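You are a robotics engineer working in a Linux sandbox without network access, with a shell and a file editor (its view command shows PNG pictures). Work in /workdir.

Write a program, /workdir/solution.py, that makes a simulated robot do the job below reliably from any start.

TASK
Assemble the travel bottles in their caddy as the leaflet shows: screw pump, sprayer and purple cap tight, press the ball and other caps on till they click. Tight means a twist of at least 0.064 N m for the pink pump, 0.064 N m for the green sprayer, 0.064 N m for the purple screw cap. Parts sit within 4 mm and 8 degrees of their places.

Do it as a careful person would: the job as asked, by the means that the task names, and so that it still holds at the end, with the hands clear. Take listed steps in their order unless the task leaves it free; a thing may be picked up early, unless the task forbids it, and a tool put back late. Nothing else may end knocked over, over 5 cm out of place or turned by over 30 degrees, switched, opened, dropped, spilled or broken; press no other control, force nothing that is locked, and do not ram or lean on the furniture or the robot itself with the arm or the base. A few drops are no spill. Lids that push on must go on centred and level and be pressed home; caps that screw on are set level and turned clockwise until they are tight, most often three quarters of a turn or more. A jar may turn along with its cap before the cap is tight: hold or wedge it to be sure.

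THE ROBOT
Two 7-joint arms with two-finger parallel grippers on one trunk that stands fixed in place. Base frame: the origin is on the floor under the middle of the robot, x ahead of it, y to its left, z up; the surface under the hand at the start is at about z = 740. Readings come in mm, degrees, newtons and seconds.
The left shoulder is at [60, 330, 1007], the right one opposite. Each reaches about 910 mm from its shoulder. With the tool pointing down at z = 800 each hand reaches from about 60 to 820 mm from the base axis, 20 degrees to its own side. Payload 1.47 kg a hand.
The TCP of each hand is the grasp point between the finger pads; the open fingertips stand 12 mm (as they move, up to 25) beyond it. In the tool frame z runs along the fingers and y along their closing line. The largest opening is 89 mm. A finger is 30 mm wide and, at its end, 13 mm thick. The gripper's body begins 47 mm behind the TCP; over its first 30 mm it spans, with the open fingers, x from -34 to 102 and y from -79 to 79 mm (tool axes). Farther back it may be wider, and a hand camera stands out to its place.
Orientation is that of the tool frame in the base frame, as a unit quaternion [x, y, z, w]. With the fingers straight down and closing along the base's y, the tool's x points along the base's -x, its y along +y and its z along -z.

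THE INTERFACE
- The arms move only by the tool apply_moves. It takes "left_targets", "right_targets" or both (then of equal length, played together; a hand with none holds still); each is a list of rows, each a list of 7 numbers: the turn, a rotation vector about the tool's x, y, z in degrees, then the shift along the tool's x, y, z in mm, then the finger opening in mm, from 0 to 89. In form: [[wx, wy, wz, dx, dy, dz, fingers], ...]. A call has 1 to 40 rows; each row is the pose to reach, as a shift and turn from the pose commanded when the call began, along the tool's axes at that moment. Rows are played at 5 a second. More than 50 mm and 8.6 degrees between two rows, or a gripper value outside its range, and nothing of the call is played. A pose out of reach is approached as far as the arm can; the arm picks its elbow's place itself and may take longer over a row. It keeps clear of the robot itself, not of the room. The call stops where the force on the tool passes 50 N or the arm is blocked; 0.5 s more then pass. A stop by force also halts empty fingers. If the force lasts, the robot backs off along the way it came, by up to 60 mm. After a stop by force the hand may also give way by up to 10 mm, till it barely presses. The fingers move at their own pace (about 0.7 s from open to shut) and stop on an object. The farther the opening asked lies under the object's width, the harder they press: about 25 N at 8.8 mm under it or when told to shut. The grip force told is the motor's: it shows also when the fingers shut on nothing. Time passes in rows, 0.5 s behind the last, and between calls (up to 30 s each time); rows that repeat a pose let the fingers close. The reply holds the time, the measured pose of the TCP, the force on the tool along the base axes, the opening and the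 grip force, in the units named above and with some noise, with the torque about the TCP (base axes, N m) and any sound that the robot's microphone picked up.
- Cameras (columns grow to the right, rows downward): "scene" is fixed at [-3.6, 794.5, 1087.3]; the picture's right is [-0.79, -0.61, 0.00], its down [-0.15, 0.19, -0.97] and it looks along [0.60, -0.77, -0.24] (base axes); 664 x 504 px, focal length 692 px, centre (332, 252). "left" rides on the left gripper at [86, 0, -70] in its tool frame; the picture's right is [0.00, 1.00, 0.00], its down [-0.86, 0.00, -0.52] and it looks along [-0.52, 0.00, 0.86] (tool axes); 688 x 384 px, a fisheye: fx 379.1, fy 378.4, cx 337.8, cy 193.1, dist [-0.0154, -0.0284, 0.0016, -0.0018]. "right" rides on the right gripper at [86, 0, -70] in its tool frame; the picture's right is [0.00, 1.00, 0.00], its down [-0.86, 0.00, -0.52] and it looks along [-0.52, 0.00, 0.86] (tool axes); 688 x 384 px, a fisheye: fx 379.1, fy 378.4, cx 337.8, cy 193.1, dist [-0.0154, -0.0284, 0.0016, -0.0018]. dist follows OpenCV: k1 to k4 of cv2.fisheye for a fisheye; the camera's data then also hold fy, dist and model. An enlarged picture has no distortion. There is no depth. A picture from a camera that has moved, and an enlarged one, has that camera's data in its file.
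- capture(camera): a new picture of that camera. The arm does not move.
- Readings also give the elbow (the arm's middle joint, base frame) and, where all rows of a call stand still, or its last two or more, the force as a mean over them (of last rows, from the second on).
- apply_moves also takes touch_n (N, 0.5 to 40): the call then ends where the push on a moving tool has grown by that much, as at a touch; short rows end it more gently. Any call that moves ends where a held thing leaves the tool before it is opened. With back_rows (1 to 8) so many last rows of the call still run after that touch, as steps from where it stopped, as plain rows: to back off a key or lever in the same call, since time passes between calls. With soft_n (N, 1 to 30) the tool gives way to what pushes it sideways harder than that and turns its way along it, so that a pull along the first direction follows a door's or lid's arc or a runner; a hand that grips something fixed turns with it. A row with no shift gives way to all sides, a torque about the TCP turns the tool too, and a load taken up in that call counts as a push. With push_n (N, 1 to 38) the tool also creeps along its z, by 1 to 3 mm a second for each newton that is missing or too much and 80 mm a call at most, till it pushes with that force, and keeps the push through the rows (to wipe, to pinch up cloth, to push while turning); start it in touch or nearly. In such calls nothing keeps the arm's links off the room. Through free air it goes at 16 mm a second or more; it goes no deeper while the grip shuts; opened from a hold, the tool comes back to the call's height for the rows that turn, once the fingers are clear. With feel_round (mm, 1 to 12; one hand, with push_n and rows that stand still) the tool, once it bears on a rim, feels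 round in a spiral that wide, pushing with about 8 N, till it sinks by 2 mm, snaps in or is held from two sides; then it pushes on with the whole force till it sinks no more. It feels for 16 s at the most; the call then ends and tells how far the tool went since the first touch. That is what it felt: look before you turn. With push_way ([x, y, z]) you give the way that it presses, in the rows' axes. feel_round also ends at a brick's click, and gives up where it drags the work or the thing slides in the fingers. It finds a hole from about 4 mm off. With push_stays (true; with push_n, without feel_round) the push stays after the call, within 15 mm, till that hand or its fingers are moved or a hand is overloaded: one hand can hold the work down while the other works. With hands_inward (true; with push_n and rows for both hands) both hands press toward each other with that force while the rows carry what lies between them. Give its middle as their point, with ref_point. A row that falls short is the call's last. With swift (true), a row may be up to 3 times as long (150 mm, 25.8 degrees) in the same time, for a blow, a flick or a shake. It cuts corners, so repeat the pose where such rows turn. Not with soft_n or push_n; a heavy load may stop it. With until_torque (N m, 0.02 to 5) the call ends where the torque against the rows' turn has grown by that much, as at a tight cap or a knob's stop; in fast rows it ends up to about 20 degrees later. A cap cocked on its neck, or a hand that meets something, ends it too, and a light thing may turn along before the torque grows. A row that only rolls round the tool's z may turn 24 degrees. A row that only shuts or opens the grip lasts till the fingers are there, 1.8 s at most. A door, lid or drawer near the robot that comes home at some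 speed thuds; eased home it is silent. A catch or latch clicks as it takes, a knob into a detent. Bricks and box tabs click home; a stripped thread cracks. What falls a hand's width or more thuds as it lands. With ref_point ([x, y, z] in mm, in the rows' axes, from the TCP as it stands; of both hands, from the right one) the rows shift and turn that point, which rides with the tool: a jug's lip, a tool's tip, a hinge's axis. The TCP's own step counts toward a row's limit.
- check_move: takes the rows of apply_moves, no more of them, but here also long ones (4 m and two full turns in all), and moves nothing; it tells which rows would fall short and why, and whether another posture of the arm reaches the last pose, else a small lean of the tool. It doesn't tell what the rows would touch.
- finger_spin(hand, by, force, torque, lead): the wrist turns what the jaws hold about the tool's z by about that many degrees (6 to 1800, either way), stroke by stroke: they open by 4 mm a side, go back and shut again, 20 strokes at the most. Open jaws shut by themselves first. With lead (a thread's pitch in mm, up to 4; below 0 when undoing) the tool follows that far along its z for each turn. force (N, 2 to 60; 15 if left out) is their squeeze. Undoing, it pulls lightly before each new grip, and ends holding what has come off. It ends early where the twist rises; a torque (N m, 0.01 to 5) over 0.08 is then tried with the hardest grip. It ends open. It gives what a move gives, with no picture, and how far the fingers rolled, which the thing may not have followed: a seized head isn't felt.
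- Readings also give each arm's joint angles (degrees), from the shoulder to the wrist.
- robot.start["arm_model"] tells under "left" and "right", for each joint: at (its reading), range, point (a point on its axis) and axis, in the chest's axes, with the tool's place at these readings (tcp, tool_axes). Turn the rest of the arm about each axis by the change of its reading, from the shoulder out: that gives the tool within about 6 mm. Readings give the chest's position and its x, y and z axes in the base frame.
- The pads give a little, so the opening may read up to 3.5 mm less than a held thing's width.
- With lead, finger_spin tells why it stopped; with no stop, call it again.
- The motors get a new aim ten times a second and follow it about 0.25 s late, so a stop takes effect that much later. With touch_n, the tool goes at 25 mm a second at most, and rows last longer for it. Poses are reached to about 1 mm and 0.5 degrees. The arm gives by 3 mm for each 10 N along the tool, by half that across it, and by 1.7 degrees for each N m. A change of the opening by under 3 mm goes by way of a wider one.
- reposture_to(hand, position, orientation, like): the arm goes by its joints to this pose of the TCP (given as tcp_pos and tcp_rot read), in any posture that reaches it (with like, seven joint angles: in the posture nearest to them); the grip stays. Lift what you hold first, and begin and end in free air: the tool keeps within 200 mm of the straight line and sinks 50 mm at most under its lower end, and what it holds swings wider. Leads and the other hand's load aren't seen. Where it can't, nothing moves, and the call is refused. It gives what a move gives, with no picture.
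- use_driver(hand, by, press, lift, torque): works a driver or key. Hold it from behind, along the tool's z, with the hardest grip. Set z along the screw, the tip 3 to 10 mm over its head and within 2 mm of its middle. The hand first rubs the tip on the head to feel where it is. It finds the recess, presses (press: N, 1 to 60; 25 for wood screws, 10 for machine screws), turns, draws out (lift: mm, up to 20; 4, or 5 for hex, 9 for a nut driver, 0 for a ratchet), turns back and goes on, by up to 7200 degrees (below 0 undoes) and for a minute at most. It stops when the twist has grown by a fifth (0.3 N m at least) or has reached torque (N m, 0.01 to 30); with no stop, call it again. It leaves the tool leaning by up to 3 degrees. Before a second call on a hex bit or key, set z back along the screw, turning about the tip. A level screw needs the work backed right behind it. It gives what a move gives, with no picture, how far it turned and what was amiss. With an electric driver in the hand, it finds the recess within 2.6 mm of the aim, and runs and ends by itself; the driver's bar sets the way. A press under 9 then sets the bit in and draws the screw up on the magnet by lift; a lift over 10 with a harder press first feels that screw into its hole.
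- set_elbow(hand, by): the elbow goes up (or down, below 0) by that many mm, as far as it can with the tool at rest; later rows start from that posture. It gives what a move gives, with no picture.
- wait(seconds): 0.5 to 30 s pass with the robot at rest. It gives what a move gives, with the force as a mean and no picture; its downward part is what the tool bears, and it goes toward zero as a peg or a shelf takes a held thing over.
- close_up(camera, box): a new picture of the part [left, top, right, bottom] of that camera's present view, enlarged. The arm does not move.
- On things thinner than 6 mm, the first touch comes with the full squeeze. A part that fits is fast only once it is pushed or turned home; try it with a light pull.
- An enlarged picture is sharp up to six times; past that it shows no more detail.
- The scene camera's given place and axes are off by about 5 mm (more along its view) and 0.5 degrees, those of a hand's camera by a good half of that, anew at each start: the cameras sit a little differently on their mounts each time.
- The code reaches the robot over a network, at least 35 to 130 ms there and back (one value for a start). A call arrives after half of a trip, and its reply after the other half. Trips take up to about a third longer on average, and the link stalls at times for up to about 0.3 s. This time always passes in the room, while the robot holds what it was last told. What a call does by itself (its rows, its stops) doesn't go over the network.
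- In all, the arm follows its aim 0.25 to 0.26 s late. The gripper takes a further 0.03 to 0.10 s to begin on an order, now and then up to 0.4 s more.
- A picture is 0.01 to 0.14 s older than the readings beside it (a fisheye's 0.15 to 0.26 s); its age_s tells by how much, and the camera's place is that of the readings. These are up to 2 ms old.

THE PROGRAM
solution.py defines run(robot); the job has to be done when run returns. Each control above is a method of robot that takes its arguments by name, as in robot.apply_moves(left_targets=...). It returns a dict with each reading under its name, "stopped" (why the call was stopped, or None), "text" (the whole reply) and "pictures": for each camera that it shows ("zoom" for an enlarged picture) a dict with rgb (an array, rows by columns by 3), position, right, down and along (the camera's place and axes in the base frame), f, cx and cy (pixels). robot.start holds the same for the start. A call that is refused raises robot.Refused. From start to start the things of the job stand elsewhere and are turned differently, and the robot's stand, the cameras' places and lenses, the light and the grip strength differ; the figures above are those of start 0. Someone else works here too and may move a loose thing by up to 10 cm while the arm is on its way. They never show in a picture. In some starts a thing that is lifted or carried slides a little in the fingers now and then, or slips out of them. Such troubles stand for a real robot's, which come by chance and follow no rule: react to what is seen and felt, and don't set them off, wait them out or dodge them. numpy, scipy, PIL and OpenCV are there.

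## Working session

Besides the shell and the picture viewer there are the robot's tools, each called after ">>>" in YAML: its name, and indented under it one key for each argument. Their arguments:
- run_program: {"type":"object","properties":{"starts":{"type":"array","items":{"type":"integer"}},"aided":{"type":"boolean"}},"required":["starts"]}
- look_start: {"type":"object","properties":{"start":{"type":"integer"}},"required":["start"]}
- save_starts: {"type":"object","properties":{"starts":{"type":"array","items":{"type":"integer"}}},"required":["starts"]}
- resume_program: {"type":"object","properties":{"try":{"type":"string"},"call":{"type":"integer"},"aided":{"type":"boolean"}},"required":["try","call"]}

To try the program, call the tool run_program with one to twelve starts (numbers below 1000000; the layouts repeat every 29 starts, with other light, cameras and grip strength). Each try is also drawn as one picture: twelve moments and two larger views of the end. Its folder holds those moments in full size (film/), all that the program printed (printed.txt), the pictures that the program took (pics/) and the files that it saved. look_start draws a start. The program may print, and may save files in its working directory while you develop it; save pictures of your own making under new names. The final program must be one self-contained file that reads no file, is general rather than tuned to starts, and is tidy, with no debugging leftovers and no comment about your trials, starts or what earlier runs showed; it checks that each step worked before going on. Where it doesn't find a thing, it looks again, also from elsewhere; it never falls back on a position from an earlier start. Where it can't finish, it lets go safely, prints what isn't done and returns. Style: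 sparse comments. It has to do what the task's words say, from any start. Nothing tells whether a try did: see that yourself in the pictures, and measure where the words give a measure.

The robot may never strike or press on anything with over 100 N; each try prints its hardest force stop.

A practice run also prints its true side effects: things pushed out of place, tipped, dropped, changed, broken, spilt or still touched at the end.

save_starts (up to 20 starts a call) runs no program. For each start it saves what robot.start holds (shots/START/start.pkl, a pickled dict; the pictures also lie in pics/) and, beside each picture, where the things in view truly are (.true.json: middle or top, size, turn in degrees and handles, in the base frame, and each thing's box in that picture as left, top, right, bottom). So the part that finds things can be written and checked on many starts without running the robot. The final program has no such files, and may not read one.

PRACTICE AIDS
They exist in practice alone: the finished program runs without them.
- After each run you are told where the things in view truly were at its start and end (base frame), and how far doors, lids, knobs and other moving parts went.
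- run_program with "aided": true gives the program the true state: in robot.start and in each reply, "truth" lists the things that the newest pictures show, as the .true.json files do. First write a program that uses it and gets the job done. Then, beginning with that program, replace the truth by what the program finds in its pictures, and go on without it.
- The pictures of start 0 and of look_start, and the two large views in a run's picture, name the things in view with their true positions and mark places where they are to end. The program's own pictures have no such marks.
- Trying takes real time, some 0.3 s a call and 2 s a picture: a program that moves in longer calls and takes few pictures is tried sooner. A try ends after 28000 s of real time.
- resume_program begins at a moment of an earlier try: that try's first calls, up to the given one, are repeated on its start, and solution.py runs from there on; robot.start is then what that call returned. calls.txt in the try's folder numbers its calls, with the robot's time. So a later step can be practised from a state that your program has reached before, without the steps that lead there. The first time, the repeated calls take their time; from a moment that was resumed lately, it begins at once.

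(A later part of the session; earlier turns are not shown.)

```bash
cd /workdir/dev; cat p6_plan.py
```

```text
def shell(xs, ys, zs, step):
    """Points on the faces of a box."""
    lines = [np.linspace(a, b, int(np.ceil(abs(b - a) / step)) + 1) for a, b in (xs, ys, zs)]
    grid = np.stack(np.meshgrid(*lines, indexing='ij'), -1)
    inner = np.zeros(grid.shape[:3], bool)
    inner[1:-1, 1:-1, 1:-1] = True
    return grid[~inner]


@functools.cache
def hand_points(opening, closing=0.0):
    """The surface of the closing fingers, the gripper, its camera and the room the wrist may take, in the tool frame."""
    tip, w = fingertip(opening), opening / 2
    finger = np.concatenate([shell((-15, 15), (w - closing / 2, w + 13), (tip - 39, tip), 7.5),
                             shell((-13, 13), (w + 8, w + 33), (-47, tip - 52), 13),
                             shell((-8, 8), (w + 20, w + 36), (-85, -42), 16)])
    wrist = [r * heading(np.arange(0.0, 360.0, 10.0)) + z * UP
             for z, r in ((-180, 70), (-195, 100), (-205, 125), (-230, 135), (-260, 135), (-290, 135))]
    return np.concatenate([finger, finger * [1, -1, 1], shell((-34, 34), (-50, 50), (-160, -47), 23),
                           shell((-55, -34), (-30, 30), (-118, -80), 21), shell((45, 102), (-15, 15), (-83, -57), 15), *wrist])


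class Holds:
    """Ways for a part to lie between the pads: its place and axes in the tool frame, and a cost."""

    def __init__(self, p, R, cost):
        self.p, self.R, self.cost = np.array(p), np.array(R), np.array(cost)

    @classmethod
    def present(cls, arm):
        return cls([arm.load.p], [arm.load.R], [0.0])

    @classmethod
    def of(cls, part):
        tip, half = fingertip(2 * part.radius), (part.grip[1] - part.grip[0]) / 2
        step = max(2.5, half / 6)
        pad = shell((-15, 15), (part.radius, part.radius), (tip - 39, tip), 4.0)
        found = []
        for slant in SLANTS:
            R = turn([0.0, slant, 0.0]) @ DOWN_TOOL
            across, along = np.mgrid[-4:5, -8:9].reshape(2, -1, 1) * step
            middles = tip * UP + across * R[:, 0] + along * R[:, 2]
            x, _, z = np.moveaxis(middles[:, None] + np.arange(0.5 - half, half)[:, None] * R[:, 2], -1, 0)
            bite = np.minimum(np.minimum(15.0 - abs(x), tip - z), z - tip + 37.0)
            length, bite = (bite > 1).sum(1), bite.max(1)
            origins = middles - R[:, 2] * np.mean(part.grip)
            fits = (length >= min(11, 1.2 * half)) & (bite >= (4.5 if part.radius > 7 else 2.4))
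            fits &= origins[:, 2] + (part.corners @ R[2]).min() > -42
            fits[fits] = part.at(np.zeros(3), R).gap(pad - origins[fits, None], 1.0).min(1, initial=1.0) > -0.5
            costs = 1.5 * (1 - np.minimum(length / min(2 * half, 22), 1)) + np.maximum(9 - bite, 0) / 6
            costs += abs(across[:, 0]) / 12 * abs(np.cos(np.radians(slant))) ** 4 + 0.4 * (slant != 0)
            found += [(p, R, cost) for p, cost in zip(origins[fits], costs[fits])]
        return cls(*zip(*found))


def strain(arm, p, R):
    """A cost for tool poses that lean or come near the arm's limits."""
    lean = angle(R[:, :, 2], -UP)
    spare = ARM_REACH - arm.stretch(p, R)
    wrist = abs(arm.wrist(p, R))
    cost = (lean / 45) ** 2 + np.maximum(50 - spare, 0) / 40 + (wrist / 140) ** 4
    return np.where((lean > 60) | (spare < 5) | (wrist > 160), np.inf, cost)


class Stances:
    """The tool poses with which an arm has a part at a given place: one for each hold and each turn about its axis."""

    def __init__(self, scene, arm, part, holds, things, lift):
        self.scene, self.arm, self.part, self.things, self.lift = scene, arm, part, things, lift
        self.points = hand_points(part.spread, part.spread - 2 * part.radius)
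        lying = abs(part.axis[2]) < 0.94
        level = unit(cross(UP, part.axis if lying else heading(arm.outward(part.p))))
        level = unit(level - (level @ part.axis) * part.axis)
        frames = np.column_stack([cross(level, part.axis), level, part.axis]) @ yawed(np.arange(0, 360, 7.5 if lying else 15))
        self.R = frames[None] @ holds.R.swapaxes(1, 2)[:, None]
        self.p = part.p - np.einsum('hsij,hj->hsi', self.R, holds.p)
        self.way = unit(UP - self.R[..., 2:, 1] * self.R[..., 1])
        hull = self.points[ConvexHull(self.points).vertices]
        lowest = self.p[..., 2] + (self.R[..., 2, :] @ hull.T).min(-1)
        open_ = (self.R[..., 2, 2] < -0.5) & (lowest > scene.support(part) + 1.4)
        self.cost = np.full(open_.shape, np.inf)
        if open_.any():
            p, R = self.p[open_], self.R[open_]
            self.cost[open_] = np.maximum(strain(arm, p, R), strain(arm, p + lift * self.way[open_], R))
        self.checked = np.zeros(len(self.cost), bool)

    def check(self, hold):
        """Adds the cost of tight places on the way in."""
        for offset in (0.0, 0.3, 0.6, 1.0):
            left = np.isfinite(self.cost[hold])
            if self.checked[hold] or not left.any():
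                break
            p = self.p[hold, left] + offset * self.lift * self.way[hold, left]
            room = self.scene.room(self.points, p, self.R[hold, left], self.things, 7.0)
            self.cost[hold, left] += np.where(room < 1.3, np.inf, (7.0 - room) / (6.0 if offset else 3.0))
        self.checked[hold] = True

    def pose(self, hold, spin=None):
        k = hold, self.cost[hold].argmin() if spin is None else spin
        return self.p[k], self.R[k], self.way[k] * self.lift

    def reached(self, hold, spin=None):
        """Asks the robot whether it reaches a pose; if not, strikes off all that are like it."""
        p, R, back = self.pose(hold, spin)
        self.arm.job.make_room(self.arm)
        over = self.arm.drawn_in(np.array([*p[:2], max(self.arm.aim_p[2], p[2] + 80)]), R)
        if self.arm.can_follow(self.arm.path([(over, R), (p + back, R), (p, R)])):
            return True
        self.shun(R, np.inf)
        return False

    def shun(self, R, cost):
        self.cost[np.einsum('hsij,ij->hs', self.R, R) > 1 + 2 * np.cos(np.radians(18))] += cost


def cheapest(holds, chains, limit=np.inf, confirm=True):
    """The best hold and chain of stances; a chain is all that one arm has to do with one hold."""
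    while chains:
        totals = np.array([holds.cost + sum(s.cost.min(1) for s in chain) for chain in chains])
        k, hold = np.unravel_index(totals.argmin(), totals.shape)
        if not totals[k, hold] < limit:
            return None
        unchecked = [s for s in chains[k] if not s.checked[hold]]
        if unchecked:
            unchecked[0].check(hold)
        elif not confirm or all(s.reached(hold) for s in chains[k]):
            return totals[k, hold], hold, chains[k]
    return None
```

```bash
cd /workdir/dev; sed -n 1,300p p7_job.py
```

```text
class Job:
    def __init__(self, robot):
        self.robot, self.reply = robot, robot.start
        self.arms = [Arm(self, 'left'), Arm(self, 'right')]
        self.scene = Scene()
        self.finished, self.setbacks = [], collections.Counter()
        self.clicked = self.unsure = False

    def call(self, name, **arguments):
        reply = getattr(self.robot, name)(**arguments)
        if 'left_tcp_pos' in reply:
            self.reply = reply
        self.clicked |= 'snap' in reply['text'] or 'click' in reply['text']
        return reply

    # Getting about

    def together(self, goals):
        paths = [arm.path([goal]) for arm, goal in zip(self.arms, goals)]
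        count = max(map(len, paths))
        rows = {f'{arm.side}_targets': arm.rows(path + path[-1:] * (count - len(path))) for arm, path in zip(self.arms, paths)}
        reply = self.call('apply_moves', **rows)
        for arm, path in zip(self.arms, paths):
            arm.arrived(path[-1], reply)

    def parking(self, arm):
        p = np.array([260.0, 520.0 * arm.sign, 1060.0])
        return p, attitude(arm.outward(p))

    def park(self, arm):
        if np.linalg.norm(arm.aim_p - self.parking(arm)[0]) > 20:
            self.route(arm, *self.parking(arm))

    def make_room(self, arm):
        self.park(self.arms[arm is self.arms[0]])

    def travel(self, arm, p, R):
        self.make_room(arm)
        self.route(arm, p, R)

    def route(self, arm, p, R):
        """Goes to a pose by the lowest way that is clear; far ways lead over all loose things."""
        scene, points = self.scene, arm.points()
        things = scene.things()
        ends, axes = np.array([arm.aim_p, p]), np.array([arm.aim_R, R])
        need = min(14.0, scene.room(points, ends, axes, things).min() - 2.0)
        heights = ends[:, 2]
        if np.linalg.norm((p - arm.aim_p)[:2]) > 80:
            heights = np.maximum(heights, scene.board.p[2] + 130.0 - (axes[:, 2] @ points.T).min(1))
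        for rise, draw in ((0, 0), (40, 0), (40, 80), (100, 40), (160, 140)):
            over = [np.array([*q[:2], max(z, heights.min() + rise)]) for q, z in zip(ends, heights)]
            over = [arm.drawn_in(q, M, draw) if q[2] > end[2] else q for q, M, end in zip(over, axes, ends)]
            goals = [(over[0], arm.aim_R)] * 2 * int(over[0][2] > ends[0, 2]) + [(over[1], R)]
            goals += [(over[1], R), (p, R)] * int(over[1][2] > p[2])
            fine_p, fine_R = (np.array(column) for column in zip(*arm.path(goals, 16.0)))
            if scene.room(points, fine_p, fine_R, things).min() >= need and arm.can_follow(arm.path(goals)):
                if arm.play(arm.path(goals)):
                    raise Trouble(f'the {arm.side} arm was stopped on its way')
                return
        raise Trouble(f'the {arm.side} arm finds no clear way')

    # Looking

    def survey_views(self, shift):
        """Pictures of the board and its surroundings from both hands, high above it."""
        views = []
        for x, y, z, yaw, lean in SURVEY:
            goals = []
            for arm in self.arms:
                R = attitude(yaw * arm.sign, [0.0, -lean, 0.0])
                p = self.scene.board.p * [1, 1, 0] + [x + shift, y * arm.sign, z]
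                goals.append((arm.drawn_in(p, R), R))
            self.together(goals)
            views += [arm.look() for arm in self.arms]
        return views

    def first_survey(self):
        self.together([(np.array([300.0, 170.0 * arm.sign, 1080.0]), attitude(-160.0 * arm.sign)) for arm in self.arms])
        views = [arm.look() for arm in self.arms]
        self.balance(views)
        self.scene.find_board(views)
        views += self.survey_views(0.0)
        self.balance(views)
        calibrate(self.arms, views, self.scene.board)
        self.scene.find_furniture(views)
        self.find_all(views)

    def balance(self, views):
        for arm in self.arms:
            arm.cast = colour_cast([view for view in views if view.arm is arm])
        for view in views:
            view.layers.clear()

    def find_all(self, views):
        self.together([self.parking(arm) for arm in self.arms])
        self.scene.find_caddy(views)
        self.finished = [part for part in self.finished if part in self.scene.mounted]
        held = [arm.part for arm in self.arms]
        self.scene.find_parts(views, [part for part in self.scene.loose() if part not in held])
        self.unsure = False

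    def survey(self, shift):
        for arm in self.arms:
            self.park(arm)
        self.find_all(self.survey_views(shift))

    def examine(self, arm, thing, points):
        """Two enlarged pictures of a thing from different sides."""
        scene, target = self.scene, points.mean(0)
        outward = arm.outward(target)
        leans, yaws = np.mgrid[0:46:15, -135:136:22.5].reshape(2, -1)
        R = attitude(outward + yaws, -leans[:, None] * heading(outward + 90.0))
        p = target - 130.0 * R[:, :, 2]
        eyes = p + R @ LENS
        probes = thing.centre + lattice(8, 8, (6.0,))
        hidden = [np.any([t.hides(eye, probes) for t in scene.things(thing)], 0).mean() for eye in eyes]
        cost = strain(arm, p, R) + 6 * np.array(hidden)
        cost[scene.room(arm.points(), p, R, scene.things()) < 15] = np.inf
        sight = cross(eyes - target, thing.axis) if abs(thing.axis[2]) < 0.7 else eyes - target
        pairs = abs(yaws[:, None] - yaws) / 200 + np.maximum(35 - angle(sight[:, None], sight), 0) / 4
        views, last = [], None
        for _ in range(6):
            total = cost + (pairs[last] if views else (pairs + cost).min(1) + abs(yaws - arm.wrist_now()) / 200)
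            k = total.argmin()
            if len(views) == 2 or np.isinf(total[k]):
                break
            try:
                self.travel(arm, p[k], R[k])
                views, last = views + [arm.look(points)], k
            except Trouble:
                cost[abs(yaws - yaws[k]) + abs(leans - leans[k]) < 25] = np.inf
        if not views:
            raise Trouble(f'no good view of the {thing.name}')
        return views

    # Planning

    def taking(self, arm, part, holds, *without):
        lift = 80.0 if part.kind == 'pump' and part.axis[2] > 0.7 else 55.0
        stances = Stances(self.scene, arm, part, holds, self.scene.things(part, *without), lift)
        for R in part.tried:
            stances.shun(R, 1.0)
        return stances

    def seating(self, arm, part, holds):
        """Stances for a part on its seat; they begin where it is clear of what it goes on."""
        scene, seat = self.scene, self.scene.seat(part)
        below = max(t.point(t.corners)[:, 2].max() for t in (scene.caddy, *scene.stack(part.cup)))
        lift = max(35.0, below + 16.0 - seat.p[2] - part.corners[:, 2].min())
        return Stances(scene, arm, seat, holds, scene.things(part), lift)

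    def plan(self, part, limit=COMFORT, confirm=True):
        """The best way to bring a part to its seat with one hold."""
        holds = Holds.of(part)
        chains = [[self.taking(arm, part, holds), self.seating(arm, part, holds)] for arm in self.arms]
        return cheapest(holds, chains, limit, confirm)

    def best_shelf(self, part, held, holds, firsts, onward):
        """The best place to put a part down at, and the plan for it.

        held: the part as it is gripped. firsts: the stances that come before, for each arm that may do it.
        onward: whether it has to go on to its seat from there."""
        scene, things, own = self.scene, self.scene.things(part), Holds.of(part)
        seats = [self.seating(arm, part, own) for arm in self.arms]
        limit, best = 3 * COMFORT, None
        for place in scene.shelves(part, self.arms):
            rest = 0.0
            if onward:
                rest = cheapest(own, [[Stances(scene, s.arm, place, own, things, 55.0), s] for s in seats], COMFORT, False)
                rest = rest[0] if rest else np.inf
            if rest < limit:
                chains = [[*firsts[arm], Stances(scene, arm, held.at(place.p, place.R), holds, things, 40.0)] for arm in firsts]
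                found = cheapest(holds, chains, limit - rest, False)
                if found:
                    limit, best = rest + found[0], (place, found[2])
        return best

    # Taking and putting

    def close_on(self, arm, part, p, R):
        """From over a part, with open fingers: down, and shut."""
        arm.steer(p, R, touch_n=4.0)
        if np.linalg.norm(arm.pose()[0] - p) > 4.0:
            raise Trouble(f'something is in the way to the {part.name}')
        arm.trim(p, 0.9)
        arm.grip(0.0)
        if not arm.grips(part):
            raise Trouble(f'the fingers missed the {part.name}')

    def take(self, part, found):
        _, hold, (stances, *_) = found
        arm, (p, R, back) = stances.arm, stances.pose(hold)
        before = stances.part.at(part.p, part.R)
        part.tried.append(R)
        arm.opening = before.spread
        self.travel(arm, p + back, R)
        self.scene.check_loose([arm.look(part.point(part.corners))], part)
        change = turn(swing(before.axis, part.axis))
        p, R = part.centre + change @ (p - before.centre), change @ R
        arm.steer(p + 0.5 * back, R)
        self.close_on(arm, before, p, R)
        self.scene.ball_out |= part.kind == 'ball'
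        arm.hold(before.at(part.p, part.R))
        arm.part, part.p = part, None
        if arm.play(arm.path(self.way_out(arm, back), 20.0)) or not arm.grips(before):
            raise Trouble(f'the {part.name} did not come up')
        return arm

    def way_out(self, arm, back):
        """Lifts what has been gripped: straight, or first sideways where something hangs over it."""
        start, ways = arm.aim_p + 8.0 * unit(back), []
        for side in [np.zeros(3), *40.0 * heading(np.arange(0.0, 360.0, 45.0))]:
            goals = [start, start + side, start + side + back]
            p = np.concatenate([np.linspace(a, b, 12) for a, b in zip(goals, goals[1:])])
            room = self.scene.room(arm.points(), p, np.tile(arm.aim_R, (len(p), 1, 1)), self.scene.things(), 2.0)
            ways.append((room.min() + room.mean() - 2.0 * side.any(), goals if side.any() else [arm.aim_p + back]))
        return [(p, arm.aim_R) for p in max(ways, key=lambda way: way[0])[1]]

    def check_load(self, arm, view):
        """Measures how the part lies in the hand; returns how far it has slid."""
        if not arm.grips(arm.load):
            raise Trouble(f'the {arm.part.name} has slipped out')
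        before, after = arm.held(), arm.held()
        axes = np.column_stack([cross(view.R[:, 1], before.axis), view.R[:, 1], before.axis])
        if fit(after, [view], (6, 4, 2.5, 1.5), (0.3, 0.5, 2.0), (0.3, 3.0, 0.01), axes=axes) > 0.2:
            arm.hold(after)
        return np.linalg.norm(arm.held().point(before.corners) - before.point(before.corners), axis=1).max()

    def hover(self, arm):
        """Brings the held part over its seat and measures both."""
        scene, part = self.scene, arm.part
        for _ in range(3):
            seat, holds = scene.seat(part), Holds.present(arm)
            stances = self.seating(arm, part, holds)
            if not cheapest(holds, [[stances]]):
                raise Trouble(f'the {part.name} cannot be put on as it is held')
            best = stances.cost[0].argmin()
            apart = abs(wrap(15.0 * (np.arange(stances.cost.shape[1]) - best)))
            others = stances.cost[0] + np.where(apart < 55, np.inf, abs(apart - 90) / 40)
            views, shown = [], []
            for spin in [others.argmin()] * int(others.min() < COMFORT) + [best]:
                p, R, back = stances.pose(0, spin)
                if spin != best and not stances.reached(0, spin):
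                    continue
                self.travel(arm, p + back, R)
                shown.append(arm.held())
                around = scene.foot(part.cup) + lattice(25, 25, (0.0, part.entry))
                views.append(arm.look(np.concatenate([around, shown[-1].point(part.corners)])))
            slid = self.check_load(arm, views[-1])
            scene.check_caddy(views, part.cup, shown)
            if slid < 5 and np.linalg.norm(scene.seat(part).p - seat.p) < 5:
                return
        raise Trouble(f'the {part.name} keeps sliding')

    def insert(self, arm):
        """Lowers the held part onto its seat."""
        part = arm.part
        R = turn(swing(arm.held().axis, UP)) @ arm.pose()[1]
        base = self.scene.foot(part.cup) - R @ arm.load.p
        over = np.array([*base[:2], arm.pose()[0][2]])
        arm.steer(over, R)
        arm.trim(over, 1.2)
        if arm.steer(base + (part.entry + 4.0) * UP, touch_n=3.0):
            raise Trouble(f'the {part.name} met something on its way down')
        arm.trim(base + (part.entry + 4.0) * UP, 0.5)
        arm.push(4.0, 12 + part.entry - part.rest)
        if arm.pose()[0][2] - base[2] > part.rest + 3.0:
            arm.push(5.0, 5, feel_round=3.0)
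        if arm.pose()[0][2] - base[2] > part.rest + 3.0 or not arm.grips(part):
            raise Trouble(f'the {part.name} did not go in')

    def release(self, arm, placed):
        part = arm.part
        arm.grip(arm.load.spread)
        part.p, part.R = placed.p, placed.R
        arm.part = arm.load = None
        arm.go(arm.aim_p + 50.0 * UP, step=25.0)

    def put_on(self, arm):
        scene, part = self.scene, arm.part
        self.hover(arm)
        self.clicked = False
        self.insert(arm)
        if part.kind != 'bottle' and not part.screws and not self.clicked:
            arm.push(PRESS, 12)
        self.release(arm, scene.seat(part))
        scene.mounted.append(part)
        if part.kind == 'bottle' or self.clicked and not part.screws:
            scene.check_mounted([arm.look(self.surroundings(part))], part)
            self.finished.append(part)

    def put_down(self, arm, place):
        """Sets the held part down on the board."""
        part, holds = arm.part, Holds.present(arm)
        stances = Stances(self.scene, arm, arm.load.at(place.p, place.R), holds, self.scene.things(), 40.0)
        if not cheapest(holds, [[stances]]):
            raise Trouble(f'the {part.name} cannot be put down')
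        p, R, back = stances.pose(0)
```

```bash
cd /workdir/dev; sed -n 300,573p p7_job.py
```

```text
        p, R, back = stances.pose(0)
        self.travel(arm, p + back, R)
        arm.steer(p + 6.0 * UP, R, touch_n=3.0)
        arm.push(2.5, 14)
        if arm.pose()[0][2] > p[2] + 6.0:
            raise Trouble(f'something is in the way of the {part.name}')
        self.release(arm, place)

    def shelve(self, arm):
        for onward in (True, False):
            found = self.best_shelf(arm.part, arm.load, Holds.present(arm), {arm: []}, onward)
            if found:
                return self.put_down(arm, found[0])
        raise Trouble(f'no place to put the {arm.part.name} down')

    def relay(self, part, onward):
        """Moves a part to a handier place on the board, if there is a way."""
        for limit, held in itertools.product((0.6 * COMFORT, 1.5 * COMFORT), part.variants()):
            holds = Holds.of(held)
            firsts = {arm: [self.taking(arm, held, holds)] for arm in self.arms}
            while cheapest(holds, list(firsts.values()), limit):
                place, chain = self.best_shelf(part, held, holds, firsts, onward) or (None, None)
                if not place:
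                    break
                found = cheapest(holds, [chain], limit + COMFORT)
                if found:
                    self.put_down(self.take(part, found), place)
                    return True
                del firsts[chain[0].arm]
        return False

    def study(self, part, arm=None):
        arm = arm or min(self.arms, key=lambda a: np.linalg.norm(part.p - a.shoulder))
        self.scene.check_loose(self.examine(arm, part, part.point(part.corners)), part)

    def free(self, part):
        """Moves a neighbour that keeps the fingers from a part."""
        holds = Holds.of(part)

        def takeable(*without):
            return cheapest(holds, [[self.taking(arm, part, holds, *without)] for arm in self.arms], COMFORT, False)

        near = [p for p in self.scene.loose() if p is not part and p.p is not None and p.kind != 'ball']
        near.sort(key=lambda p: np.linalg.norm(p.centre - part.centre))
        for other in [] if takeable() else near[:3]:
            if takeable(other):
                self.study(other)
                if self.relay(other, False):
                    return True
        return False

    def fetch(self, todo):
        """Takes up one of the parts, or makes that easier."""
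        scene = self.scene
        seen = [part for part in todo if part.p is not None]
        if not seen:
            raise Trouble(f'the {todo[0].name} is not in sight')
        seen.sort(key=lambda p: self.setbacks[p] + abs(p.axis[2]).round() / 2)
        plans = ((part, self.plan(part, confirm=False)) for part in seen)
        part, found = next((pair for pair in plans if pair[1]), (seen[0], None))
        self.current = part
        self.study(part, found and found[2][0].arm)
        if scene.sits(part, scene.foot(part.cup)):
            part.R = np.eye(3)
            scene.mounted.append(part)
            return
        found = self.plan(part)
        if not found and (self.relay(part, True) or self.free(part)):
            self.setbacks[part] += 0.5
            return
        found = found or self.plan(part, np.inf)
        if not found:
            raise Trouble(f'no way to bring the {part.name} to its place')
        self.put_on(self.take(part, found))

    # The caddy

    def shortfall(self, p, R):
        """For places of the caddy: by how much its cups are too near the board's edge or too far for the arms."""
        cups = p[:, None] + np.array(list(CUPS.values()))[:, None] * R[:, None, :, 0]
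        spare = np.max([ARM_REACH - arm.stretch(cups + 150.0 * UP, DOWN_TOOL) for arm in self.arms], 0)
        return (np.maximum(12 - self.scene.inset(cups), 0) + np.maximum(14 - spare, 0)).max(1)

    def steady_caddy(self):
        """Slides the caddy a little, so that it cannot tip over the board's edge when pressed, and is in reach."""
        scene, caddy = self.scene, self.scene.caddy
        shifts = lattice(40, 4)
        shifts, turns = (np.array(c) for c in zip(*[(s, a) for s in shifts[np.hypot(*shifts.T[:2]) < 41] for a in range(-24, 25, 4)]))
        now = self.shortfall(caddy.p[None], caddy.R[None])[0]
        cost = self.shortfall(caddy.p + shifts, yawed(turns) @ caddy.R) + np.hypot(*shifts.T[:2]) / 12 + abs(turns) / 10
        steps, rim = np.linspace(0, 1, 6), shell((-92, 92), (-28, 28), (8, 8.1), 8)
        others = scene.things(caddy, *scene.mounted)
        for k in [k for k in np.argsort(cost)[:2000] if cost[k] < now - 3]:
            places = [caddy.at(caddy.p + t * shifts[k], yawed(t * turns[k]) @ caddy.R) for t in steps]
            room = scene.room(rim, *(np.array(c) for c in zip(*[(c.p, c.R) for c in places])), others)
            if room.min() > min(room[0], 6.0) - 0.5 and self.drag(places):
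                return

    def drag(self, places):
        """Pinches a cup and draws the caddy through the places, if the hand has room."""
        scene, caddy, options = self.scene, self.scene.caddy, []
        for arm, x, flip in [(arm, x, flip) for arm in self.arms for x in CUPS.values() for flip in (0.0, 180.0)]:
            grip = np.array([x, 0.0, 18.0 + fingertip(42.0)])
            p, R = np.array([c.point(grip) for c in places]), attitude([bearing(c.R[:, 0]) + flip for c in places])
            if scene.room(hand_points(caddy.spread), p, R, scene.things(caddy)).min() > 2.5:
                options.append((strain(arm, p + 50.0 * UP, R).max() + abs(x) / 100, arm, grip, p, R))
        cost, arm, grip, p, R = min(options, key=lambda option: option[0], default=[np.inf] * 5)
        if np.isinf(cost):
            return False
        arm.opening = caddy.spread
        self.travel(arm, p[0] + 70.0 * UP, R[0])
        scene.check_caddy([arm.look(caddy.point(caddy.corners))])
        self.close_on(arm, caddy, caddy.point(grip), R[0])
        arm.play([(q - p[0] + arm.aim_p + UP, M) for q, M in zip(p, R)], touch_n=8.0)
        arm.grip(caddy.spread)
        arm.go(arm.aim_p + 70.0 * UP, step=25.0)
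        scene.shift_caddy(places[-1].p, places[-1].R)
        scene.check_caddy([arm.look(caddy.point(caddy.corners))])
        return True

    # Fastening

    def top_grip(self, part):
        """Where the tool, pointing down, holds a part that has been put on."""
        return part.p + (max(part.grip[1] - 18.0, 2.5) + fingertip(2 * part.radius)) * UP

    def surroundings(self, part):
        return self.scene.foot(part.cup) + lattice(20, 20, (20.0, 110.0))

    def free_turn(self, arm, part, p, opening):
        """The widest clockwise sweep of the wrist over a part: its first bearing and its size."""
        yaws = arm.outward(p) + np.arange(135.0, -136.0, -22.5)
        room = self.scene.room(hand_points(opening), np.tile(p - 6.0 * UP, (len(yaws), 1)), attitude(yaws),
                               self.scene.things(*self.scene.stack(part.cup)))
        labels, count = ndimage.label(room > 3.0)
        if not count:
            raise Trouble(f'no room over the {part.name}')
        free = yaws[labels == np.bincount(labels[labels > 0]).argmax()]
        size = min(np.ptp(free), 225.0)
        return free.mean() + size / 2, size

    def handiest(self, p):
        return min(self.arms, key=lambda arm: arm.stretch(p, DOWN_TOOL))

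    def fasten(self, part):
        self.current, arm = part, self.handiest(part.p)
        arm.opening = part.spread
        self.scene.check_mounted(self.examine(arm, part, self.surroundings(part)), part)
        if part.screws:
            self.screw(arm, part)
        elif part.kind != 'bottle':
            self.press(arm, part)
        self.finished.append(part)

    def press(self, arm, part):
        """Presses a part home with the shut fingertips."""
        top = part.p + (part.corners[:, 2].max() + 3.0 + fingertip(0.0)) * UP
        yaw, size = self.free_turn(arm, part, top, 10)
        arm.opening, self.clicked = 0.0, False
        self.travel(arm, top + 25.0 * UP, attitude(yaw - size / 2))
        arm.steer(top + 2.0 * UP, touch_n=3.0)
        arm.push(4.0, 10)
        arm.push(8.0 if part.kind == 'ball' else PRESS + 6.0, 12)
        arm.go(arm.aim_p + 45.0 * UP, step=25.0)
        arm.grip(part.spread)
        height = self.scene.check_mounted([arm.look(self.surroundings(part))], part)
        if not self.clicked and height > part.home + 1.5:
            raise Trouble(f'the {part.name} did not click')

    def stroke(self, arm, degrees, step):
        """Turns clockwise under pressure; returns how far, and whether the twist stopped it."""
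        arm.push(SCREW_PUSH, 5)
        before = arm.reading('joint angles')[6]
        cut = arm.play(arm.rolled(degrees, step), push_n=SCREW_PUSH, until_torque=TIGHT)
        return abs(arm.reading('joint angles')[6] - before), bool(cut) and 'torque' in cut

    def screw(self, arm, part):
        """Screws a part on till the twist stops a quick stroke and then a slow one."""
        yaw, size = self.free_turn(arm, part, self.top_grip(part), part.spread)
        self.travel(arm, self.top_grip(part) + 45.0 * UP, attitude(yaw))
        stopped = tight = False
        for _ in range(12):
            self.close_on(arm, part, self.top_grip(part), attitude(yaw))
            used = 0.0
            while used < size - 30.0 and not tight:
                turned, cut = self.stroke(arm, *((30.0, 3.0) if stopped else (size - used, 15.0)))
                used, stopped, tight = used + max(turned, 5.0), cut, cut and stopped
            arm.grip(part.spread)
            arm.go(arm.aim_p + 30.0 * UP, step=15.0)
            views = [arm.look(self.surroundings(part))]
            arm.go(R=attitude(yaw - (size if used < size / 2 else 0.0) / 2))
            views.append(arm.look(self.surroundings(part)))
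            height = self.scene.check_mounted(views, part)
            if tight and height < part.home + 2.5:
                arm.go(arm.aim_p + 20.0 * UP)
                return
            tight = False
            arm.go(R=attitude(yaw))
        raise Trouble(f'the {part.name} does not get tight')

    # The whole job

    def withdraw(self):
        """After a setback: the hands let go of what they do not carry, and rise."""
        for arm in self.arms:
            if arm.part and not arm.grips(arm.load):
                arm.part = arm.load = None
            if not arm.part and arm.opening < arm.reading('width') + 1.0:
                arm.grip(min(max(arm.reading('width') + 10.0, 25.0), 89.0))
            if arm.aim_p[2] < 950.0:
                arm.go(arm.drawn_in(arm.aim_p + 70.0 * UP, arm.aim_R), step=25.0)

    def advance(self, todo):
        """Does the next thing towards having the parts of a step fast."""
        carrier = next((arm for arm in self.arms if arm.part), None)
        resting = [part for part in todo if part in self.scene.mounted]
        if carrier and carrier.part in todo and carrier.load.spread == carrier.part.spread and self.setbacks[carrier.part] % 2 >= 1:
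            self.put_on(carrier)
            self.unsure = False
        elif carrier:
            self.shelve(carrier)
        elif self.unsure:
            self.survey((0.0, -50.0, 50.0)[int(sum(self.setbacks.values())) % 3])
        elif resting:
            self.fasten(resting[0])
        else:
            self.fetch(todo)

    def inspect(self):
        """A last look at the top of each bottle."""
        scene = self.scene
        points = scene.caddy.point(shell((-80, 80), (-20, 20), (0, 110), 200))
        views = self.examine(self.handiest(scene.caddy.p), scene.caddy, points + 40.0 * UP)
        for cup in CUPS:
            self.current = part = scene.stack(cup)[-1]
            self.finished.remove(part)
            if scene.check_mounted(views, part) > part.home + 3.0:
                raise Trouble(f'the {part.name} is not home')
            self.finished.append(part)

    def work(self):
        self.first_survey()
        self.current = self.scene.caddy
        while max(self.setbacks.values(), default=0) < PATIENCE:
            steps = [[part for part in step if part not in self.finished] for step in self.scene.steps]
            try:
                if not any(steps):
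                    return self.inspect()
                if self.current is self.scene.caddy and not self.unsure:
                    self.steady_caddy()
                self.advance(next(filter(None, steps)))
            except (Trouble, self.robot.Refused) as trouble:
                print(f'Setback: {trouble}.')
                self.setbacks[self.current] += 1
                self.unsure = True
                self.withdraw()

    def leave(self):
        self.withdraw()
        for arm in self.arms:
            if arm.part:
                self.shelve(arm)
            self.park(arm)


def run(robot):
    job = Job(robot)
    for task in (job.work, job.leave):
        try:
            task()
        except (Trouble, robot.Refused) as trouble:
            print(f'Stopped: {trouble}.')
    missing = [part.name for part in job.scene.parts if part not in job.finished]
    print(f'Not done: {", ".join(missing)}.' if missing else 'All parts are in place and fast.')
```

```bash
cd /workdir/dev; cat p5_scene.py
```

```text
def votes(views, colour, points):
    """The share of the views that see a colour at each point."""
    seen = [view.clear(points) for view in views]
    return sum(view.share(colour, points) * s for view, s in zip(views, seen)) / (sum(seen) + 0.5)


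def best_views(views, point, others, count=5):
    usable = [v for v in views if v.clear(point + lattice(20, 20)).mean() > 0.7
              and not any(t.hides(v.eye, point[None] + 8 * UP)[0] for t in others)]
    return sorted(usable, key=lambda v: v.pixel_size(point))[:count]


def yawed(angles):
    return turn(np.multiply.outer(np.asarray(angles, float), UP))


def tipped(tilt, step, span=360.0):
    return [upright(np.cos(np.radians(tilt)) * UP + np.sin(np.radians(tilt)) * h)
            for h in heading(np.arange(0.0, span, step))]


FLAT = dict(shift=(20.0, 20.0, 0.01), twist=(0.01, 0.01, 10.0))


class Scene:
    """Where everything is; a thing that is in a hand or not yet found has no place."""

    def __init__(self):
        self.board, self.rack, self.caddy = make_board(), make_rack(), make_caddy()
        self.leaflet, self.basket, self.shirt = make_leaflet(), make_basket(), make_shirt()
        self.steps = make_steps()
        self.parts = sum(self.steps, [])
        self.mounted = []
        self.ball_out = False

    @property
    def table(self):
        return self.board.p[2] - 8.0

    def furniture(self):
        return [t for t in (self.leaflet, self.basket, self.shirt, self.rack) if t.p is not None]

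    def things(self, *without):
        names = [t.name for t in without]
        return [t for t in (*self.furniture(), self.caddy, *self.parts) if t.p is not None and t.name not in names]

    def loose(self):
        return [part for part in self.parts if part not in self.mounted]

    def stack(self, cup):
        return [part for part in self.mounted if part.cup == cup]

    def foot(self, cup):
        stack = self.stack(cup)
        return stack[0].p if stack else self.caddy.point([CUPS[cup], 0.0, 4.0])

    def seat(self, part):
        return part.at(self.foot(part.cup) + part.rest * UP, np.eye(3))

    def inset(self, points):
        """How far points lie inside the board's edge."""
        x, y, _ = np.moveaxis(abs(self.board.local(points)), -1, 0)
        return np.minimum(280.0 - x, 140.0 - y)

    def floor(self, points):
        return self.table + 8.0 * (self.inset(points) > -1.0)

    def room(self, points, p, R, things, far=16.0):
        """For each tool pose, how near the points that ride with the tool come to anything."""
        world = (p[:, None] + points @ R.swapaxes(1, 2)).astype(np.float32)
        low, high = world.min((0, 1)) - far, world.max((0, 1)) + far
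        gaps = np.minimum(2.0 * (world[..., 2] - self.floor(world)) - 1.5, far)
        for thing in things:
            if (thing.centre + thing.size > low).all() and (thing.centre - thing.size < high).all():
                gaps = np.minimum(gaps, thing.gap(world, far))
        return gaps.min(1)

    def field(self, step, height):
        """A grid over the board and its surroundings."""
        return self.board.point(np.stack(np.broadcast_arrays(*np.ogrid[-420:420:step, -260:290:step], height), -1))

    def find_board(self, views):
        grid = np.stack(np.broadcast_arrays(*np.ogrid[150:900:5, -550:600:5], TABLE + 8.0), -1)
        felt = ndimage.binary_opening(votes(views, 'felt', grid) > 0.4, iterations=2)
        labels, count = ndimage.label(ndimage.binary_dilation(felt, iterations=4))
        if not count:
            raise Trouble('the board is not in sight')
        spots = grid[felt & (labels == np.bincount(labels[felt]).argmax())][:, :2]
        centre, (a, b), slant = cv2.minAreaRect(spots.astype(np.float32))
        yaw = (slant if a > b else slant + 90.0) % 180.0 - 180.0
        self.board.p, self.board.R = np.array([*centre, TABLE + 8.0]), yawed(yaw)
        fit(self.board, views, (30, 15, 8, 4), **FLAT)

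    def find_furniture(self, views):
        fit(self.board, views, (8, 4), **FLAT)
        for thing, offset, yaw in ((self.leaflet, (235, 20, -8), 0), (self.basket, (90, 475, -8), 0),
                                   (self.shirt, (40, -495, -8), 0)):
            thing.p, thing.R = self.board.p + offset, yawed(yaw)
            found = sweep(thing, views, yawed(np.arange(-20, 21, 5)), lattice(80, 10), 8.0)[0]
            fit(found, views, (12, 8, 4), **FLAT)
            thing.p, thing.R = found.p, found.R
        self.rack.p, self.rack.R = self.board.point([160, 85, 0]), self.board.R
        near = best_views(views, self.rack.centre, [])
        found = sweep(self.rack, near, yawed(np.arange(-8, 9, 4)) @ self.rack.R, lattice(24, 4), 3.0)[0]
        fit(found, near, (5, 3, 2), **FLAT)
        self.rack.p, self.rack.R = found.p, found.R

    def outside(self, points, things, margin):
        return np.min([t.gap(points, margin + 1) for t in things], 0) > margin

    def find_caddy(self, views):
        grid = self.field(4, 9.0)
        free = self.outside(grid - 7 * UP, self.furniture(), 0.0)
        probes = [(x, y, 'white') for x in (-86, -30, 30, 86) for y in (-21, 21)]
        probes += [(x + dx, -25, colour) for colour, x in CUPS.items() for dx in (-7, 7)]
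        maps = {c: ndimage.maximum_filter(votes(views, c, grid) * free, 2) for c in ('white', *CUPS)}
        turns = yawed(np.arange(0, 360, 4))
        scores = np.array([sum(np.roll(maps[c], -np.round((R @ [x, y, 0])[:2] / 4).astype(int), (0, 1))
                               for x, y, c in probes) for R in turns])
        k, *cell = np.unravel_index(scores.argmax(), scores.shape)
        self.shift_caddy(grid[tuple(cell)] - 9 * UP, self.board.R @ turns[k])
        near = best_views(views, self.caddy.centre, self.furniture(), 6)
        whole = joined([self.caddy, *self.mounted])
        whole = sweep(whole, near, yawed([-3, 0, 3]) @ whole.R, lattice(8, 2), 1.5)[0]
        self.shift_caddy(whole.p, whole.R)
        self.check_caddy(near)
        for bottle in self.steps[0]:
            if bottle in self.mounted and likeness(bottle, near, self.things(bottle), 2.0) < 0.2:
                self.mounted = [part for part in self.mounted if part.cup != bottle.cup]

    def shift_caddy(self, p, R):
        for part in self.mounted:
            part.p = p + R @ self.caddy.local(part.p)
        self.caddy.p, self.caddy.R = p, R

    def check_caddy(self, views, cup=None, hidden_by=()):
        """Fits the caddy with all that it holds, then the bottle in one cup."""
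        carried = [part for part in self.mounted if part not in hidden_by]
        whole = joined([self.caddy, *carried])
        if fit(whole, views, others=[*hidden_by, *self.things(self.caddy, *self.mounted)], **FLAT) < 0.25:
            raise Trouble('the caddy is not where it was')
        self.shift_caddy(whole.p, whole.R)
        parts = [part for part in carried if part.cup == cup]
        if parts:
            stack = joined(parts)
            if fit(stack, views, (2.5, 1.5, 1), (2, 2, 0.01), 0.01, [*hidden_by, *self.things(*parts)]) < 0.25:
                raise Trouble(f'the {parts[0].name} is not in its cup')
            shift = stack.p - parts[0].p
            for part in self.stack(cup):
                part.p = part.p + shift

    def sits(self, part, foot):
        offset = part.p - foot
        return np.hypot(*offset[:2]) < 4 and angle(part.axis, UP) < 8 and part.home - 4 < offset[2] < part.rest + 3.5

    def check_mounted(self, views, part):
        """Fits a part that has been put on; returns how high it sits over the cup's floor."""
        self.check_caddy(views, part.cup, [part])
        foot = self.caddy.point([CUPS[part.cup], 0.0, 4.0]) if part.kind == 'bottle' else self.foot(part.cup)
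        twin = part.at(part.p, np.eye(3))
        if fit(twin, views, (7, 5, 3, 1.5), (0.3, 0.3, 8), 2, self.things(part)) < 0.2 or not self.sits(twin, foot):
            self.mounted.remove(part)
            raise Trouble(f'the {part.name} does not sit right')
        if part.kind != 'bottle':
            part.p = np.array([*foot[:2], twin.p[2]])
        return twin.p[2] - foot[2]

    def in_holder(self, part):
        return part.kind == 'ball' and np.linalg.norm(part.p - self.rack.point(HOLDER)) < 6

    def support(self, part):
        """The height that the fingers must stay over when they hold the part."""
        floor = self.floor(part.centre)
        return part.p[2] + 7.0 if part.kind == 'ball' and part.p[2] > floor + 9 and part.axis[2] > 0.9 else floor

    def check_loose(self, views, part):
        """Fits a part that stands or lies about; one view only tells how it has moved over the table."""
        others = self.things(part)
        if self.in_holder(part):
            whole = joined([self.rack, part])
            fit(whole, views, (4, 2.5, 1.5), (3, 3, 0.01), (0.01, 0.01, 0.3), self.things(part, self.rack))
            part.p = whole.point(HOLDER)
            self.ball_out = likeness(part, views) < 0.2
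            there = not self.ball_out
        elif len(views) == 1:
            there = fit(part, views, (4, 2.5, 1.5), (4, 4, 0.01), (0.01, 0.01, 3), others) > 0.25
        else:
            there = fit(part, views, others=others) > 0.3
            self.settle(views, part)
        if not there:
            raise Trouble(f'the {part.name} is not where it was')

    def settle(self, views, part):
        """Tells a cap's open end from its top, and sets a part square on the surface if the views allow it."""
        if part.kind == 'cap':
            ends = part.point([[0.0, 0.0, 0.0], [0.0, 0.0, part.corners[:, 2].max()]])
            if self.gloom(views, part, ends[1], part.axis) > self.gloom(views, part, ends[0], -part.axis):
                part.p, part.R = ends[1], upright(-part.axis)
        lying = part.kind == 'cap' and abs(part.axis[2]) < 0.4
        if part.kind != 'pump' and (lying or part.axis[2] > 0.9):
            R = upright(part.axis * [1, 1, 0] if lying else UP)
            twin = part.at(part.centre - R @ part.middle, R)
            twin.p[2] = self.floor(twin.centre) + lying * part.radius
            others, sunk = self.things(part), abs(twin.centre[2] - part.centre[2])
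            score = fit(twin, views, (2.5, 1.5), (5, 5, 0.3), (0.01, 0.01, 10), others)
            if sunk < 4 and (angle(twin.axis, part.axis) < 6 or score > 0.9 * likeness(part, views, others)):
                part.p, part.R = twin.p, twin.R

    def gloom(self, views, part, end, normal):
        """How much darker the middle of a cap's end is than its rim; an end that does not show counts as unsure."""
        ring = heading(np.arange(0.0, 360.0, 30.0)) @ part.R.T
        total, weights = 0.02, 0.1
        for view in views:
            facing = unit(view.eye - end) @ normal
            if facing > 0.25 and view.clear(end + 11 * ring).all():
                middle, rim = (view.share('dark', end + r * ring).mean() for r in (6.0, 11.0))
                weight = facing / view.pixel_size(end)
                total, weights = total + weight * (middle - rim), weights + weight
        return total / weights

    def spots(self, views, colour):
        """Places where the views agree on a colour, outside all that is known."""
        grid = np.array([self.field(5, height) for height in (4.0, 15.0, 40.0)])
        agreed = votes(views, colour, grid) * self.outside(grid, self.things(), 2.0)
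        agreed = ndimage.gaussian_filter(agreed, (0, 1, 1)).max(0)
        agreed *= (agreed == ndimage.maximum_filter(agreed, 3)) & self.outside(grid[1], self.furniture(), 5.0)
        spots = []
        while agreed.max() > 0.3 and len(spots) < 6:
            p = grid[0][np.unravel_index(agreed.argmax(), agreed.shape)]
            agreed[np.linalg.norm(grid[0] - p, axis=-1) < 20] = 0
            spots.append(np.array([*p[:2], self.floor(p)]))
        return spots

    def guesses(self, part, spot, views):
        """The part, fitted to the views in each of the ways it may rest near the spot."""
        radius = part.radius
        ways = {'bottle': [([np.eye(3)], 30.5), (tipped(88, 30), radius + 2), (tipped(45, 45), 36.0)],
                'pump': [(tipped(95, 20), radius), (tipped(120, 20), radius + 4)],
                'cap': [([np.eye(3)], 14.0), (tipped(90, 30), radius)],
                'ball': [([np.eye(3)], 11.0), (tipped(90, 30), radius)]}[part.kind]
        found = []
        for turns, height in ways:
            start = part.at(spot + height * UP - part.middle, np.eye(3))
            twin = sweep(start, views[:4], turns, lattice(radius, radius / 3, (-3.0, 3.0)), 2.5)[0]
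            found.append((fit(twin, views, (7, 4, 2.5)), twin))
        return found

    def find_parts(self, views, wanted):
        for part in wanted:
            part.p = None
        for part in wanted:
            if part.kind == 'ball' and not self.ball_out:
                part.p, part.R = self.rack.point(HOLDER), np.eye(3)
        for colour in dict.fromkeys(part.colour for part in wanted if part.p is None):
            spots = self.spots(views, colour)
            for part in (part for part in wanted if part.colour == colour):
                known, tried = self.things(), []
                for spot in spots:
                    near = best_views(views, spot + 10 * UP, self.furniture())
                    if near and self.outside(spot + 12 * UP, known, -4.0):
                        tried += self.guesses(part, spot, near)
                tried = [(score, twin) for score, twin in tried if self.outside(twin.centre, known, 4.0)
                         and twin.point(twin.corners)[:, 2].min() > self.table - 5]
                if part.tried:
                    twin = self.seat(part)
                    tried.append((fit(twin, best_views(views, twin.centre, []), (7, 4, 2.5), others=known), twin))
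                score, twin = max(tried, key=lambda pair: pair[0], default=(0.0, None))
                if score > 0.2:
                    near = best_views(views, twin.centre, self.furniture(), 8)
                    fit(twin, near, (3, 2, 1.5))
                    part.p, part.R = twin.p, twin.R
                    self.settle(near, part)

    def shelves(self, part, arms):
        """Ways for a part to rest on the freest spots of the board."""
        grid = self.field(20, 0.0).reshape(-1, 3)
        grid = grid[self.inset(grid) > 40]
        room = np.min([t.gap(grid + 10 * UP, 100.0) for t in self.things(part)], 0)
        score = room - np.max([np.linalg.norm((grid - arm.shoulder)[:, :2], axis=1) for arm in arms], 0).clip(520) / 4
        places = []
        for _ in range(2):
            spot = grid[score.argmax()]
            score[np.linalg.norm(grid - spot, axis=1) < 80] = -np.inf
            places += [part.at(spot, np.eye(3))] * (part.kind != 'pump')
            places += [part.at(spot + part.radius * UP - R @ part.middle, R) for R in tipped(90, 45)]
        return places
```

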